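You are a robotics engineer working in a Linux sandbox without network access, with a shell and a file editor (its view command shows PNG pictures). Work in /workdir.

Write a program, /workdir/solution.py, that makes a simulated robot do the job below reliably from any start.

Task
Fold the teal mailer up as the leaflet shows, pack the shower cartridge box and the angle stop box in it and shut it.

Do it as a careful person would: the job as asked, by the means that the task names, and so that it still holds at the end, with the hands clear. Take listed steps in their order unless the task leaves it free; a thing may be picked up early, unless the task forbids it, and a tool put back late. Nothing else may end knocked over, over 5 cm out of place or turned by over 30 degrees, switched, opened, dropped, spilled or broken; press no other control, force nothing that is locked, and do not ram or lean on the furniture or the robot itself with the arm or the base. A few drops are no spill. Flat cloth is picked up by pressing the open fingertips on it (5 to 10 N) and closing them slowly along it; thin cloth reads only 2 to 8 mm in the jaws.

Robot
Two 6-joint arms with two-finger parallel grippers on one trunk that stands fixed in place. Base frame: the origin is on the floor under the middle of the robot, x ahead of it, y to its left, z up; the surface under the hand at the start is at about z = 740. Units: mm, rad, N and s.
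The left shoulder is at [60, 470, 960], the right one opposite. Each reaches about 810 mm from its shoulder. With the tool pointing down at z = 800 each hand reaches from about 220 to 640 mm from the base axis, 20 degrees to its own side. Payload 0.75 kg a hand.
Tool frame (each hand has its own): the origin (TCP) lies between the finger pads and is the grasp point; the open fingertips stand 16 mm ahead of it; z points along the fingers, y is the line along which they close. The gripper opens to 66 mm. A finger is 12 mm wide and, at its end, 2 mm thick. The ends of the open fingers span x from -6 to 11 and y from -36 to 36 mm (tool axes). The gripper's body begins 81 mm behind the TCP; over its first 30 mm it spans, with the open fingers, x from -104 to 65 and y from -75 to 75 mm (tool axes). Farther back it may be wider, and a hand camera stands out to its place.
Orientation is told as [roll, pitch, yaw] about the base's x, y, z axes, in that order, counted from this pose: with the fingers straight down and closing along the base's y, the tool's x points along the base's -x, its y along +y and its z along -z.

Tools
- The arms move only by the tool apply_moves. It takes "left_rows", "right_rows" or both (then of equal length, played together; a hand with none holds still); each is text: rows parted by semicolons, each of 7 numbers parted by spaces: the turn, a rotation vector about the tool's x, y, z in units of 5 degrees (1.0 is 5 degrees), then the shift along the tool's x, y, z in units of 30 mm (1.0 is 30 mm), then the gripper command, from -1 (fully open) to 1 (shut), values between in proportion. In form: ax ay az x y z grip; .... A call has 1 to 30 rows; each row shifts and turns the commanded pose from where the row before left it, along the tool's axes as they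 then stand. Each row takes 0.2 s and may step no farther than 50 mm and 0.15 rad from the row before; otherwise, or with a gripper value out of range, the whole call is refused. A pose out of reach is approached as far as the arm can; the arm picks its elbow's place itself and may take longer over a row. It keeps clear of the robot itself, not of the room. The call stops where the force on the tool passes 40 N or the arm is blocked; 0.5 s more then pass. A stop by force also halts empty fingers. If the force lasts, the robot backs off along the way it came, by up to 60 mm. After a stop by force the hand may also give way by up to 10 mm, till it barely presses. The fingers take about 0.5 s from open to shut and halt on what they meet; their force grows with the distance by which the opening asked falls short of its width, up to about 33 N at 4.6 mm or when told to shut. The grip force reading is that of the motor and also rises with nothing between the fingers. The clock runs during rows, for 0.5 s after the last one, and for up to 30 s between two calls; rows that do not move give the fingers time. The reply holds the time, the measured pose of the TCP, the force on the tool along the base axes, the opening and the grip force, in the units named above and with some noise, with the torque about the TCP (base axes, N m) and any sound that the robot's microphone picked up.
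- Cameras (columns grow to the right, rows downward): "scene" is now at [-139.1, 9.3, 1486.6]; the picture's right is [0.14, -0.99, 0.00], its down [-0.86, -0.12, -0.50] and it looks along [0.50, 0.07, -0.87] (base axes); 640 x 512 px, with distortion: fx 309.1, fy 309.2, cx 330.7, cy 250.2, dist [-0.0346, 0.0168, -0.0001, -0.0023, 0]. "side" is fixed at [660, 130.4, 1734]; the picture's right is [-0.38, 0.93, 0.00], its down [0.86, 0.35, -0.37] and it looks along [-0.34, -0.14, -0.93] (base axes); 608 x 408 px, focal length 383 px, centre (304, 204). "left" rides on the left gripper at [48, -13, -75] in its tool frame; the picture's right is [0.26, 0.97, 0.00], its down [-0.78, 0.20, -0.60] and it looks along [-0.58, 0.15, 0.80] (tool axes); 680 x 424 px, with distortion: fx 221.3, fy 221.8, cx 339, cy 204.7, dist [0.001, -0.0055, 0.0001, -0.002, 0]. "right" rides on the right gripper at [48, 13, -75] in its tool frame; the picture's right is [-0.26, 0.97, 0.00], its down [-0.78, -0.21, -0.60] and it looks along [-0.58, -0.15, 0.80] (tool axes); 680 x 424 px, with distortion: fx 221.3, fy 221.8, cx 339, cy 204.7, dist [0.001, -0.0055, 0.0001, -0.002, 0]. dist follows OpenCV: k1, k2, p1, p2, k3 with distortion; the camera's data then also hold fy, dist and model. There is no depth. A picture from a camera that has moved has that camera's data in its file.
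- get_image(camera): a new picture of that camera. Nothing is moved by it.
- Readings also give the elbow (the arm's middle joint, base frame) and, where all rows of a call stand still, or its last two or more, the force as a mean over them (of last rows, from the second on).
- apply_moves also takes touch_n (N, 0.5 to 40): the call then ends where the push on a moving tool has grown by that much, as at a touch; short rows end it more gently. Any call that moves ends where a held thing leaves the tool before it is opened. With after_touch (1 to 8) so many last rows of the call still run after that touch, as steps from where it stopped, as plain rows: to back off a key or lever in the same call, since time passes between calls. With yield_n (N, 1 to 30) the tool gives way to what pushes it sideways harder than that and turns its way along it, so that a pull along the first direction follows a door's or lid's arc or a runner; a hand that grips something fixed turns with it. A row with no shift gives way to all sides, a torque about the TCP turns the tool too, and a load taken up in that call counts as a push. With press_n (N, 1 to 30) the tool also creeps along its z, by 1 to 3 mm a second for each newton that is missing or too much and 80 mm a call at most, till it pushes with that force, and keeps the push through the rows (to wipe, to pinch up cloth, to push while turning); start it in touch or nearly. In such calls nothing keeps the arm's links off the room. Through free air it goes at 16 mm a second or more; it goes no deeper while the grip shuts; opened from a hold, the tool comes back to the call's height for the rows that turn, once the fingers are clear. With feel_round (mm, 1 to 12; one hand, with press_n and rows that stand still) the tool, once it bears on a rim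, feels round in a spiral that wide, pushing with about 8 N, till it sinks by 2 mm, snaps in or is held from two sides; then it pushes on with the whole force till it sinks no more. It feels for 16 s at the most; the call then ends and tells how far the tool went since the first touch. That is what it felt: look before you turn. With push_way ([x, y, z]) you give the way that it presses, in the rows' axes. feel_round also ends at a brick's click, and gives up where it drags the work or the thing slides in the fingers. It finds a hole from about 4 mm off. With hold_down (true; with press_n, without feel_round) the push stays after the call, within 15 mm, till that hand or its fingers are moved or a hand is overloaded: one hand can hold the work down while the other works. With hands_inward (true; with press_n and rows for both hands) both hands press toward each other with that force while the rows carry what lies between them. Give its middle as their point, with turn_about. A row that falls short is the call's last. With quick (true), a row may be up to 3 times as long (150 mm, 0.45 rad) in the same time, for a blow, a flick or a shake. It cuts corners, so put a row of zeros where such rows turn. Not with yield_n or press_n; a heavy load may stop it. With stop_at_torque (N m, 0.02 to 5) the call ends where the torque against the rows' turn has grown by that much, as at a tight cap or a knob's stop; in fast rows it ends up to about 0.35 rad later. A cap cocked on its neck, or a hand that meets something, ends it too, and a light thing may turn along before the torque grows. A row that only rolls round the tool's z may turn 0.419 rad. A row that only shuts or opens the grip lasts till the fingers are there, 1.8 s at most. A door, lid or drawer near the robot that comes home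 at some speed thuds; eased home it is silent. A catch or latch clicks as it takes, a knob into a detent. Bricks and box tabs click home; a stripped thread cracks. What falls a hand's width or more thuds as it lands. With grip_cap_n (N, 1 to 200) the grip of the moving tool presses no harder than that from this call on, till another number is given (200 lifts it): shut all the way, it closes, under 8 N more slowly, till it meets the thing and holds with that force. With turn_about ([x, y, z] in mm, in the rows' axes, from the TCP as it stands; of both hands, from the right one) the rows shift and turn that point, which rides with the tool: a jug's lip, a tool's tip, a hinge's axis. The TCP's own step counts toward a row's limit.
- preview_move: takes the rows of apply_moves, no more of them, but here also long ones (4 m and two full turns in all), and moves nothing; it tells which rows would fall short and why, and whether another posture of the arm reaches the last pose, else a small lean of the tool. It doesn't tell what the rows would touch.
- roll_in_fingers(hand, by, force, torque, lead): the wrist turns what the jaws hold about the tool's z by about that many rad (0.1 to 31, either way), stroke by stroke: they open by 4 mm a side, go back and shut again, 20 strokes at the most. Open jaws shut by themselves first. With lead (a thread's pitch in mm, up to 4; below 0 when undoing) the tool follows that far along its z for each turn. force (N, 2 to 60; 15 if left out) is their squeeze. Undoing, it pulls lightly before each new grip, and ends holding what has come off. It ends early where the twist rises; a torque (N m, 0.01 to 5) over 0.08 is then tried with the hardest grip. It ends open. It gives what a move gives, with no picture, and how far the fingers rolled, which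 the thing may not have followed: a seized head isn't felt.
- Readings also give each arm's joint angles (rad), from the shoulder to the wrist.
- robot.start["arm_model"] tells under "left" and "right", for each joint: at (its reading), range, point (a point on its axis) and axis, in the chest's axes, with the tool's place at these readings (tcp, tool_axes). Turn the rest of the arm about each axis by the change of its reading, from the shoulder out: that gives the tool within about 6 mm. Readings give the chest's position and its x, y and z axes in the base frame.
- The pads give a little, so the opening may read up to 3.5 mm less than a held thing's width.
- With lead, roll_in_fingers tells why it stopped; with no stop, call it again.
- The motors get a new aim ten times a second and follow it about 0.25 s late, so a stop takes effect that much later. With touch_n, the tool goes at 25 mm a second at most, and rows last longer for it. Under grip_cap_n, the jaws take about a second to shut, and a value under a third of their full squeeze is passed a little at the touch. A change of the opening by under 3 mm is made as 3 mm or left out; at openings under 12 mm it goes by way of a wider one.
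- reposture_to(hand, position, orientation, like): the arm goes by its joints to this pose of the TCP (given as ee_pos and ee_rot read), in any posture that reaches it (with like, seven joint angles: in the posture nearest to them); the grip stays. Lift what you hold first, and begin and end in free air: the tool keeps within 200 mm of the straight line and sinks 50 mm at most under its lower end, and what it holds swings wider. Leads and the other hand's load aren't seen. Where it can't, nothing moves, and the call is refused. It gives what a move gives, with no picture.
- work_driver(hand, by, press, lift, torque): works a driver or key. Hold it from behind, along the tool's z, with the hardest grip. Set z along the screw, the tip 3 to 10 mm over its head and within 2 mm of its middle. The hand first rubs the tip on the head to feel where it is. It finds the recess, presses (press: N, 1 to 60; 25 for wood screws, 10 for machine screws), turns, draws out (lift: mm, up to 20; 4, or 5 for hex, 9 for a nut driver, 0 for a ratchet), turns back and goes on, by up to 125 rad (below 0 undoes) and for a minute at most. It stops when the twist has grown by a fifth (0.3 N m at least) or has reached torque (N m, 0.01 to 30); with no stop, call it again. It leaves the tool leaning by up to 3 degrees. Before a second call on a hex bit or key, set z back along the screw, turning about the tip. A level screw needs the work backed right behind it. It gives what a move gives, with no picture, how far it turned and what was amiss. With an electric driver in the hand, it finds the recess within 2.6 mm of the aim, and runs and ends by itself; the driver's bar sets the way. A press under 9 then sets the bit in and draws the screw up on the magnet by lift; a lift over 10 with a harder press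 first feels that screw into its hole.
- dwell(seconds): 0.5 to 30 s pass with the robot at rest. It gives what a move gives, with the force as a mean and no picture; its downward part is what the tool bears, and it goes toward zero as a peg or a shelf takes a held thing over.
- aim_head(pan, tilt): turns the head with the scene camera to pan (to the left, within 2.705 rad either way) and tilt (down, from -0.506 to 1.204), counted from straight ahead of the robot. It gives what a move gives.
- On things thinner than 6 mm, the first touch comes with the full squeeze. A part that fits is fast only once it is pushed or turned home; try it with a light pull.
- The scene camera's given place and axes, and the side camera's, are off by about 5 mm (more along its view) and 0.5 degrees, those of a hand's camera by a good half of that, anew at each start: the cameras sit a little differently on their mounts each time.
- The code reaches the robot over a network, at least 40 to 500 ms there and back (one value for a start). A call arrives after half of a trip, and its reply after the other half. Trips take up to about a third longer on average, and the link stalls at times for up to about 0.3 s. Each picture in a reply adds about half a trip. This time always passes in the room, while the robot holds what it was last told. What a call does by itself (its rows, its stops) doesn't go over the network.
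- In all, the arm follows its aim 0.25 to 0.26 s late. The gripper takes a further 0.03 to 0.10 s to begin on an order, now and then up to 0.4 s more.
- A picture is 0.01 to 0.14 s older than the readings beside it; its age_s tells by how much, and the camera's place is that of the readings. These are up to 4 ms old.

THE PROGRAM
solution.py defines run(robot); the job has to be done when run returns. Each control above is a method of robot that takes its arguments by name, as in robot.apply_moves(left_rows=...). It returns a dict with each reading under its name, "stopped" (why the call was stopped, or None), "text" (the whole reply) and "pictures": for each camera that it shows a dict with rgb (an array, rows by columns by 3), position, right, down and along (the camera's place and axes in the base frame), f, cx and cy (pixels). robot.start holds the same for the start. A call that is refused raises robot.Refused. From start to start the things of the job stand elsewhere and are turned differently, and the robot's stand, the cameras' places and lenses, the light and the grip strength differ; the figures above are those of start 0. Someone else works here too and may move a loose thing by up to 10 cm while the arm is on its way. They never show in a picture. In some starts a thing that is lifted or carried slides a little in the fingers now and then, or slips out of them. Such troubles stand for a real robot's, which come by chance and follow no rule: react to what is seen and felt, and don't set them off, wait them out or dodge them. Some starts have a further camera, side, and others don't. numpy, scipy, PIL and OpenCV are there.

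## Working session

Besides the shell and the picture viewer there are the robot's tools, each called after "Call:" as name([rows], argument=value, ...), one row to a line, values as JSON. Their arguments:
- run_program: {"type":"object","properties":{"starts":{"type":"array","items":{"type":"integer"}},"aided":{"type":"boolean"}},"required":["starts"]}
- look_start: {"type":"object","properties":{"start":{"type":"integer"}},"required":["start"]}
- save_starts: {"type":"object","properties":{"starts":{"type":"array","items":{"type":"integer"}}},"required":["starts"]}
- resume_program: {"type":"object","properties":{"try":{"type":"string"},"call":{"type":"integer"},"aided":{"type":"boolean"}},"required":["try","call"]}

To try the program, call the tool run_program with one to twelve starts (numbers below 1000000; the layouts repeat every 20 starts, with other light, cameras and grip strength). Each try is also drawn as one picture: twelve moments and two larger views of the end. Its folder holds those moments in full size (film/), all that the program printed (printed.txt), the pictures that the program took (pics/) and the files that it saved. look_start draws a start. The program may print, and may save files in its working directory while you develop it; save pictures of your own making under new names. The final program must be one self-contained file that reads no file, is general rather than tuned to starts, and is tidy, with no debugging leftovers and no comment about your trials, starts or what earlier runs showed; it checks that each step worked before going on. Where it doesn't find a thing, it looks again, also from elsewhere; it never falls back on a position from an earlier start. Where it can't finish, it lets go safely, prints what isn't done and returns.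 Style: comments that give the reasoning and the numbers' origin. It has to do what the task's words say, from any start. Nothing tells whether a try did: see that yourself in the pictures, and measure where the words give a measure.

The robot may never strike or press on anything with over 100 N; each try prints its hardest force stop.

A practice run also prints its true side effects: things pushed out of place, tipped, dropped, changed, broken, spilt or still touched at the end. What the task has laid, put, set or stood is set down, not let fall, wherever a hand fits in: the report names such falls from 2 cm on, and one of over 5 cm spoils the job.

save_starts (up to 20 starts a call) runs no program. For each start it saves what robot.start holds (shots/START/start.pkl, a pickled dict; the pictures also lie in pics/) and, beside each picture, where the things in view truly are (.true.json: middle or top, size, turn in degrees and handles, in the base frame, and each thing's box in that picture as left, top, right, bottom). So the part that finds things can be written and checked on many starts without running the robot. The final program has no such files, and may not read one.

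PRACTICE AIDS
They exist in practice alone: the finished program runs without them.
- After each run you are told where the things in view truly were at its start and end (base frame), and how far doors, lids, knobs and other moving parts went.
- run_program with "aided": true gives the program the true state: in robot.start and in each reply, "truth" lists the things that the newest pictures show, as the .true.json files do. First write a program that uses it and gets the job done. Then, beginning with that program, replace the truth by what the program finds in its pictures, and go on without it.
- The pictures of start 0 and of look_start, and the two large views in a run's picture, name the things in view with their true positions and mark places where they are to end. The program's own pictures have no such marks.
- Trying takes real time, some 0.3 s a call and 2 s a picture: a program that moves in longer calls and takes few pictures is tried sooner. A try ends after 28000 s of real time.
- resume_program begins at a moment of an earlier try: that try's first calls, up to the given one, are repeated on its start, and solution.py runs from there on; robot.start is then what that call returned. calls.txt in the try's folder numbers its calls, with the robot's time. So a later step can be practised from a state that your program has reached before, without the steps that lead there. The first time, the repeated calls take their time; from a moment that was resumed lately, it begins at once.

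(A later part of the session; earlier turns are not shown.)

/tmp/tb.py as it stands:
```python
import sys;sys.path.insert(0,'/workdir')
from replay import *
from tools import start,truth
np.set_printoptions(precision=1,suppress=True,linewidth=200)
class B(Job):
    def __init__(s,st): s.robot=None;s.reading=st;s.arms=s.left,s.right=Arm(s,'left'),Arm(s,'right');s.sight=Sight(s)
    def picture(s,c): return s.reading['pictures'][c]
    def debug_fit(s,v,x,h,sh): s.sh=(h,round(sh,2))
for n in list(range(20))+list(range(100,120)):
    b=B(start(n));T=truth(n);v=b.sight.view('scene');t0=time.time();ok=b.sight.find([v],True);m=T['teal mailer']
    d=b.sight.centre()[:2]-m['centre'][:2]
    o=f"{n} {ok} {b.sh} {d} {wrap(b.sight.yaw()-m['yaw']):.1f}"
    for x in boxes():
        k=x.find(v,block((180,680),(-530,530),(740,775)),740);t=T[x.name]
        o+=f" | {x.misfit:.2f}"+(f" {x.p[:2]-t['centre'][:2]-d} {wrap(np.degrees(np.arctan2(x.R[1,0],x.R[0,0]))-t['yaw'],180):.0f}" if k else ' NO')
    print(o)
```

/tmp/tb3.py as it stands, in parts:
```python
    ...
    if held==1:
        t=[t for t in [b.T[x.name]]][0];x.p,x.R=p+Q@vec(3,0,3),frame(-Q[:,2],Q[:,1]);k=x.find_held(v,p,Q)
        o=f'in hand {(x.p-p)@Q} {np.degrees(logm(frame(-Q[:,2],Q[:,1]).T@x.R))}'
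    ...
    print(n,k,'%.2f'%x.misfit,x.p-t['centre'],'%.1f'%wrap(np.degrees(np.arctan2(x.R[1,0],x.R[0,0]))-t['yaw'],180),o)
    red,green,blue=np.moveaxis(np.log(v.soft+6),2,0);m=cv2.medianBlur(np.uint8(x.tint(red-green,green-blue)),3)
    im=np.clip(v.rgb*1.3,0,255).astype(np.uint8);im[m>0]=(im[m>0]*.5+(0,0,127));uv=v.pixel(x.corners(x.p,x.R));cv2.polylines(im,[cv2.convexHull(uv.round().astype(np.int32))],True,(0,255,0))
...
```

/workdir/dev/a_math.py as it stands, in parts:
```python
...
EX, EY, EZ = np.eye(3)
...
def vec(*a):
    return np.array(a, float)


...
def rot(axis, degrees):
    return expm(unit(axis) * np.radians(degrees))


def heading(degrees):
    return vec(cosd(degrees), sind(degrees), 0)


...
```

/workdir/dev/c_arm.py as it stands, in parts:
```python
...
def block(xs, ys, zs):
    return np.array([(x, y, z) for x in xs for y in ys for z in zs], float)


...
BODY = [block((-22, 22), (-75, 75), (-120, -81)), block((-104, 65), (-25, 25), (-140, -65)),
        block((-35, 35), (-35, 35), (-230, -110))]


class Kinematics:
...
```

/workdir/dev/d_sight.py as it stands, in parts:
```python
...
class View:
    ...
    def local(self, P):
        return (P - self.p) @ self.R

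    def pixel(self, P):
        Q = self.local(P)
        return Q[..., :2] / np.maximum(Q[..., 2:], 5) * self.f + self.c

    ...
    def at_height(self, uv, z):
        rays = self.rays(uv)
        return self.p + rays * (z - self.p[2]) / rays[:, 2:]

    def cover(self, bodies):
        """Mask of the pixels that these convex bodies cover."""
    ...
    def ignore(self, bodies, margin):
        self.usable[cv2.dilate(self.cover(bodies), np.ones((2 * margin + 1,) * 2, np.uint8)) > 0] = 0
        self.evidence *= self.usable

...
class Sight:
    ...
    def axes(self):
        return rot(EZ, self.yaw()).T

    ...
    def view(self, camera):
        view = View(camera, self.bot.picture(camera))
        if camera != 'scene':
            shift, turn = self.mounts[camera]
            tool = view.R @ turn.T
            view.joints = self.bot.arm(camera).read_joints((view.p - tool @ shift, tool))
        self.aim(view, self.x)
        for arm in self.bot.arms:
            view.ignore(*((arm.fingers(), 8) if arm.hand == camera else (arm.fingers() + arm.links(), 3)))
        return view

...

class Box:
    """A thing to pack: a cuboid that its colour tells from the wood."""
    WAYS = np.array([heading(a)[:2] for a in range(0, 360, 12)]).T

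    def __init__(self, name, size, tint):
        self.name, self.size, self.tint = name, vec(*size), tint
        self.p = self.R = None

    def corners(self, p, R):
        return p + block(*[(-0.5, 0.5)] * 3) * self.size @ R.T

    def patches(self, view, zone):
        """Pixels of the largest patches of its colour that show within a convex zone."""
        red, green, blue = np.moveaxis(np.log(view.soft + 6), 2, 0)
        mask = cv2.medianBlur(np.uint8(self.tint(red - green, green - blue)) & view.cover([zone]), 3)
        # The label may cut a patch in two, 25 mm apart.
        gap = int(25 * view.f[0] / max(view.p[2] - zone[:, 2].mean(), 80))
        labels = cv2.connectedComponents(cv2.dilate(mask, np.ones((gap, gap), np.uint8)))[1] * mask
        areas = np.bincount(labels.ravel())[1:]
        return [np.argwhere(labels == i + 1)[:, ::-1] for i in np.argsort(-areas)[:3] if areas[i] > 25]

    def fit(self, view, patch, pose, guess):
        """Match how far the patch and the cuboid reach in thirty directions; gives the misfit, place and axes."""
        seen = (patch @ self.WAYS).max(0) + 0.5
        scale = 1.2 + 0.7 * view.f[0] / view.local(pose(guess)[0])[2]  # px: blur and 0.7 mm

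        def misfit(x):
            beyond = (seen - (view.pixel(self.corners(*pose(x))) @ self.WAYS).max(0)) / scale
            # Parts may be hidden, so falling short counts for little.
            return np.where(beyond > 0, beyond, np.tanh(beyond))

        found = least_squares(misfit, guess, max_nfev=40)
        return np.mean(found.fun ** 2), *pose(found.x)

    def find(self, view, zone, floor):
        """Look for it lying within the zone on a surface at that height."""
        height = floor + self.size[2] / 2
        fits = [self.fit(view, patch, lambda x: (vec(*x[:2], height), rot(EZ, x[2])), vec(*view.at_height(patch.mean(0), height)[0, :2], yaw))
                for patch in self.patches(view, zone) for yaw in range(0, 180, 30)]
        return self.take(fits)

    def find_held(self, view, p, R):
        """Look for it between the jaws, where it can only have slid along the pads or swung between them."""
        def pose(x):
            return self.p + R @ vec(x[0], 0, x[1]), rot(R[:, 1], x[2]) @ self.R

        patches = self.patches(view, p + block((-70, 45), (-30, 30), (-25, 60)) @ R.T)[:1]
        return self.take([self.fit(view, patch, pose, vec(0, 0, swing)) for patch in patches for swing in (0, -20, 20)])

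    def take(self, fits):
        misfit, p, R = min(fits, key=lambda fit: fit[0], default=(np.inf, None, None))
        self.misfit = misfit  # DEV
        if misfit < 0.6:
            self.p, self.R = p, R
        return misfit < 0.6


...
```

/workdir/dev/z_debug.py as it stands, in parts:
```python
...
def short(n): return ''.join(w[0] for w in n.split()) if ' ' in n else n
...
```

View /workdir/pics/s.png

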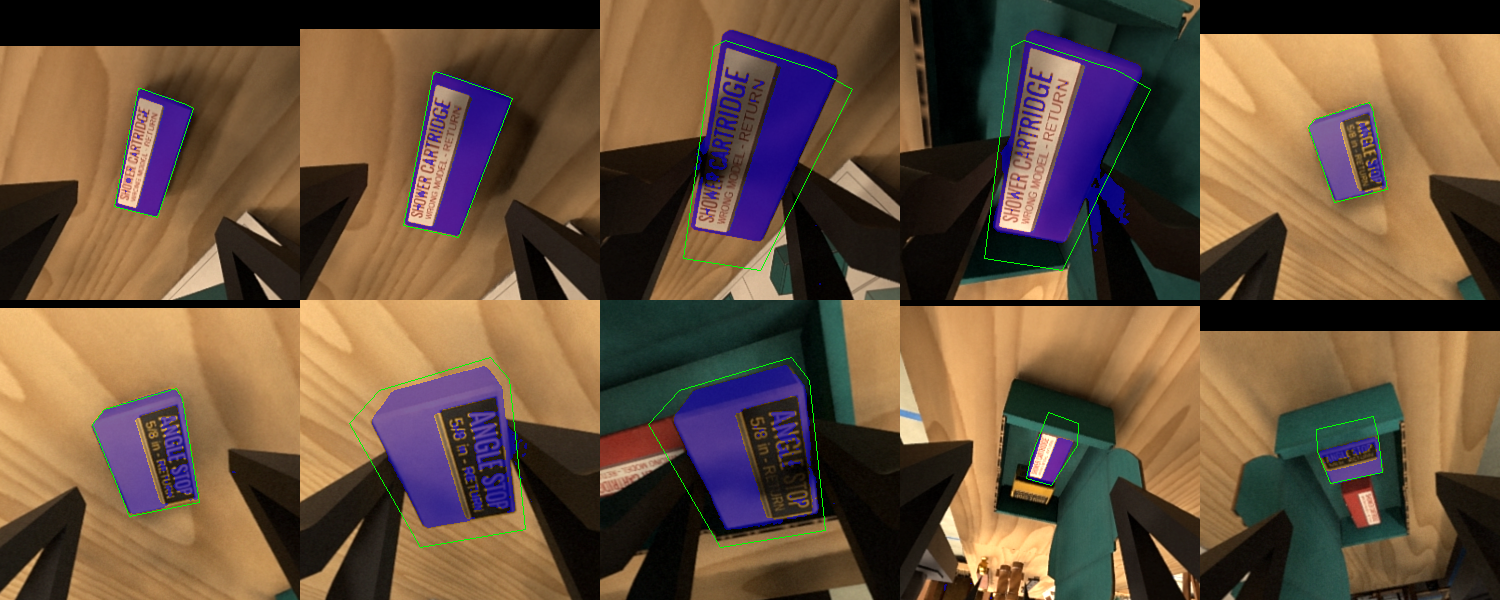

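```bash
cd /workdir && python3 - <<'E'
s=open('dev/d_sight.py').read()
i=s.index('class Box:')
s=s[:i]+'''class Box:
    """A thing to pack: a cuboid that its colour tells from the wood."""
    WAYS = np.array([heading(a)[:2] for a in range(0, 360, 12)]).T

    def __init__(self, name, size, tint):
        self.name, self.size, self.tint = name, vec(*size), vec(*tint)
        self.p = self.R = None

    def corners(self, p, R):
        return p + block(*[(-0.5, 0.5)] * 3) * self.size @ R.T

    def patches(self, view, zone):
        """Pixels of the largest patches of its colour that show within a convex zone."""
        mask = cv2.medianBlur(np.uint8(view.soft @ self.tint * view.usable > 12) & view.cover([zone]), 3)
        # The label may cut a patch in two, 12 mm apart.
        gap = int(12 * view.f[0] / max(view.p[2] - zone[:, 2].mean(), 120)) + 1
        labels = cv2.connectedComponents(cv2.dilate(mask, np.ones((gap, gap), np.uint8)))[1] * mask
        areas = np.bincount(labels.ravel())[1:]
        return [np.argwhere(labels == i + 1)[:, ::-1] for i in np.argsort(-areas)[:3] if areas[i] > 20]

    def fit(self, view, patch, pose, guess):
        """Match how far the patch and the cuboid reach in thirty directions; gives the misfit, place and axes."""
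        seen = (patch @ self.WAYS).max(0) + 0.5
        scale = 1.5 + view.f[0] / view.local(pose(guess)[0])[2]  # px: the blur, and 1 mm for the rounded corners

        def misfit(x):
            return (seen - (view.pixel(self.corners(*pose(x))) @ self.WAYS).max(0)) / scale

        # Parts may be hidden, so in the end it counts for little where the patch falls short.
        rough = least_squares(misfit, guess, max_nfev=20)
        fine = least_squares(lambda x: np.maximum(misfit(x), np.tanh(misfit(x))), rough.x, max_nfev=20)
        return np.mean(fine.fun ** 2), *pose(fine.x)

    def find(self, view, zone, floor):
        """Look for it lying within the zone, on a surface at that height."""
        def pose(x):
            return vec(*x[:2], floor + self.size[2] / 2), rot(EZ, x[2])

        return self.take([self.fit(view, patch, pose, vec(*view.at_height(patch.mean(0), floor + self.size[2])[0, :2], yaw))
                          for patch in self.patches(view, zone) for yaw in range(0, 180, 45)])

    def find_held(self, view, p, R):
        """Look for it between the jaws, where it can only have slid along the pads or swung between them."""
        def pose(x):
            return self.p + R @ vec(x[0], 0, x[1]), rot(R[:, 1], x[2]) @ self.R

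        patches = self.patches(view, p + block((-70, 40), (-30, 30), (-10, 70)) @ R.T)[:1]
        return self.take([self.fit(view, patch, pose, vec(0, 0, swing)) for patch in patches for swing in (0, -20, 20)])

    def take(self, fits):
        misfit, p, R = min(fits, key=lambda fit: fit[0], default=(np.inf, None, None))
        self.misfit = misfit  # DEV
        if misfit < 0.7:
            self.p, self.R = p, R
        return misfit < 0.7


def boxes():
    """Name, size (mm) and weights for red, green and blue whose sum is above zero on the box alone."""
    return Box('shower cartridge box', (80, 36, 34), (1, -2, 0.5)), Box('angle stop box', (58, 44, 32), (0, 1, -2.1))
'''
s=s.replace("""        for arm in self.bot.arms:
            view.ignore(""","""        view.ignore([DECK], 3)
        for arm in self.bot.arms:
            view.ignore(""")
open('dev/d_sight.py','w').write(s)
s=open('dev/c_arm.py').read()
s=s.replace("""block((-35, 35), (-35, 35), (-230, -110))]
""","""block((-35, 35), (-35, 35), (-230, -110))]
DECK = block((-200, 172), (-600, 600), (700, 835))  # the robot's own base, which hides the table's near edge
""")
open('dev/c_arm.py','w').write(s)
E
sed -i 's/vec(3,0,3)/vec(3,0,19)/; s/red,green,blue=np.moveaxis(np.log(v.soft+6),2,0);m=cv2.medianBlur(np.uint8(x.tint(red-green,green-blue)),3)/m=cv2.medianBlur(np.uint8(v.soft@x.tint*v.usable>12),3)/' /tmp/tb3.py; python3 /tmp/tb3.py; python3 /tmp/tb.py | sed 's/np.float64//'
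```

```text
411 True 0.20 [1. 2. 0.] -0.4 
416 True 0.23 [1.5 1.9 0. ] 0.3 
420 True 0.12 [ 2.  -1.4 -3.8] 0.2 in hand [ 3.   0.  20.3] [-0.   1.7  0. ]
425 True 0.45 [ 1.7 -2.  -1.3] 2.0 in hand [ 4.1 -0.  16.6] [-0.   5.1  0. ]
439 True 0.30 [4.7 2.7 0. ] -1.0 
442 True 0.23 [4.6 2.6 0. ] -0.2 
446 True 0.16 [ 4.1  2.7 -1.4] 0.5 in hand [-2.   0.  17.3] [ 0.  1. -0.]
452 True 0.31 [ 3.7  1.3 -2.8] 0.9 in hand [-2.5  0.  17.7] [-0.  -1.3  0. ]
463 True 0.57 [  5.7 -32.4   0. ] -2.1 
464 True 0.50 [ 7.  25.3  0. ] -2.9 
0 True (231, (0.98)) [7.2 1.9] -1.1 | 0.16 [ 2.  -3.1] 3 | 0.34 [-2.7  2.9] 6
1 True (195, (0.98)) [-3.8  8.2] 0.9 | 0.30 [0.4 3.3] 12 | 0.38 [ 6.3 -5.4] 80
2 True (233, (0.98)) [3.9 4.6] -1.0 | 0.32 [5.8 0.5] -3 | 0.38 [ 0.3 -1. ] 1
3 True (170, (0.99)) [-6.4  8. ] 0.0 | 0.15 [5.9 2. ] 1 | 0.27 [-2.4 -1. ] 2
4 True (250, (0.98)) [-4.6  3.3] -0.6 | 0.47 [7.9 3. ] 9 | 0.50 [-5.4 31.7] -86
5 True (243, (0.98)) [ 0.9 10.1] 0.0 | 0.52 [7.3 5.1] 22 | 0.42 [ 6.2 -1.5] -7
6 True (209, (0.99)) [8.6 1.2] 0.4 | 0.35 [1.6 2.6] 15 | 0.43 [ 8.1 -3.2] 2
7 True (236, (0.98)) [ 9.4 -5.3] 0.3 | 0.41 [-4.3 -3.7] -16 | 0.51 [ 8.7 -4. ] -17
8 True (244, (0.98)) [5.5 5.7] 0.7 | 0.20 [-3.6  2.3] -2 | 0.41 [ 8.8 -1.5] -3
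9 True (210, (0.99)) [6.2 1.7] -0.1 | 0.44 [4.7 1.2] 24 | 0.27 [1.5 1. ] -3
10 True (217, (0.98)) [-3.1  0.9] 0.1 | 0.41 [-11.6  -0.4] -27 | 0.37 [ 2.1 -0.1] -0
11 True (206, (0.98)) [-1.5 -6.5] 0.4 | 0.52 [7.7 8.1] 16 | 0.38 [ 4.8 -4.8] 4
12 True (258, (0.98)) [7.1 3.5] 0.5 | 0.32 [0.8 1.8] 2 | 0.22 [ 0.9 -1.5] -2
13 True (184, (1.0)) [-4.5 -2. ] -0.8 | 0.20 [2.1 0.5] -0 | 0.31 [-1.5 -2.5] -2
14 True (163, (0.97)) [12.6 -1.3] -0.2 | 0.31 [1.9 2.6] 3 | 0.40 [ 0.3 -1.6] -9
15 True (239, (1.0)) [-7.7  0.8] -0.2 | 0.32 [0.6 2.6] 2 | 0.39 [ 5.6 -2.4] -1
16 True (212, (0.97)) [5.4 6.9] 0.3 | 0.13 [ 2.3 -1.1] -0 | 0.37 [ 1.1 -1.7] 10
17 True (198, (0.98)) [1.3 2.5] 0.1 | 0.28 [ 4.3 -0.5] -1 | 0.33 [-0.9  1.1] 1
18 True (250, (0.98)) [ 3.2 -0.5] -0.3 | 0.31 [4.  0.7] -1 | 0.19 [0.2 0. ] -6
19 True (244, (0.98)) [ 8.  -3.4] 1.0 | 0.32 [-4.5 -1.2] -1 | 0.32 [ 8.3 -1.4] -13
100 True (256, (0.98)) [ 0.  -8.5] -0.7 | 0.20 [ 0.8 -0.5] 5 | 0.29 [ 1.  -1.9] 4
101 True (233, (0.98)) [-6.1  5.1] 0.5 | 0.31 [4.2 2.8] 12 | 0.33 [4.5 0.5] -6
102 True (252, (0.98)) [4.3 6. ] -0.7 | 0.28 [ 3.9 -0.3] -2 | 0.37 [ 1.3 -1.4] 1
103 True (177, (0.99)) [-2.5 -0.6] 0.4 | 0.13 [2.1 2.1] 1 | 0.28 [-1.3 -1.1] -1
104 True (248, (0.98)) [5.9 4.6] -0.5 | 0.42 [-6.3 -6. ] -18 | 0.50 [ 7.2 -6.6] 86
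105 True (256, (0.97)) [ 1.7 -5.8] -0.6 | 0.38 [6.5 0.4] 22 | 0.42 [ 4.5 -1.7] -5
106 True (223, (0.99)) [-6.1 -5.8] -0.2 | 0.32 [ 5.9 -1.2] 6 | 0.50 [8.2 1.4] -77
107 True (237, (0.98)) [ 2.8 -1.9] -0.0 | 0.41 [6.5 5.8] 2 | 0.37 [ 1.8 -2.3] -9
108 True (247, (0.97)) [-5.8 -2.9] -0.2 | 0.24 [ 0.3 -1.4] -4 | 0.26 [ 1.5 -1.4] -1
109 True (157, (0.99)) [-11.6   8.1] 0.5 | 0.31 [ 1.2 -0.2] 10 | 0.49 [ 7.1 -2.6] -2
110 True (209, (0.98)) [ 5.5 -2.6] 0.2 | 0.55 [13.3  0.4] 57 | 0.49 [6.3 1.4] -81
111 True (213, (0.98)) [-0.8  4.4] 0.1 | 0.42 [-3.1 -3.3] 17 | 0.48 [-17.8   2.2] -22
112 True (215, (0.99)) [-2.6  5.2] 1.0 | 0.34 [-0.   0.3] -0 | 0.36 [ 8.1 -0.9] -12
113 True (169, (0.99)) [ 7.5 -7.3] -0.3 | 0.21 [0.5 1.4] 2 | 0.27 [-2.  1.] 83
114 True (157, (0.98)) [4.1 3.4] 0.6 | 0.35 [-0.7  2.9] 4 | 0.40 [ 5.9 -2.6] -3
115 True (257, (0.99)) [ 4.5 -7.5] -0.3 | 0.40 [-0.5  0.9] 3 | 0.40 [ 6.5 -0.9] -3
116 True (210, (0.97)) [ 6.1 -2.9] 0.6 | 0.30 [ 1.2 -1.8] 4 | 0.40 [ 6.  -6.5] 22
117 True (226, (0.99)) [-7.5  2.4] 0.2 | 0.20 [ 2.6 -1.1] -3 | 0.47 [ 1.8 -1.7] -1
118 True (243, (0.99)) [-0.6  4.1] -0.1 | 0.44 [4.  4.6] 4 | 0.28 [0.3 2.1] -8
119 True (244, (0.98)) [4.7 7.7] 0.4 | 0.22 [ 0.5 -0.7] 0 | 0.37 [-12.3   8.2] 87
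```

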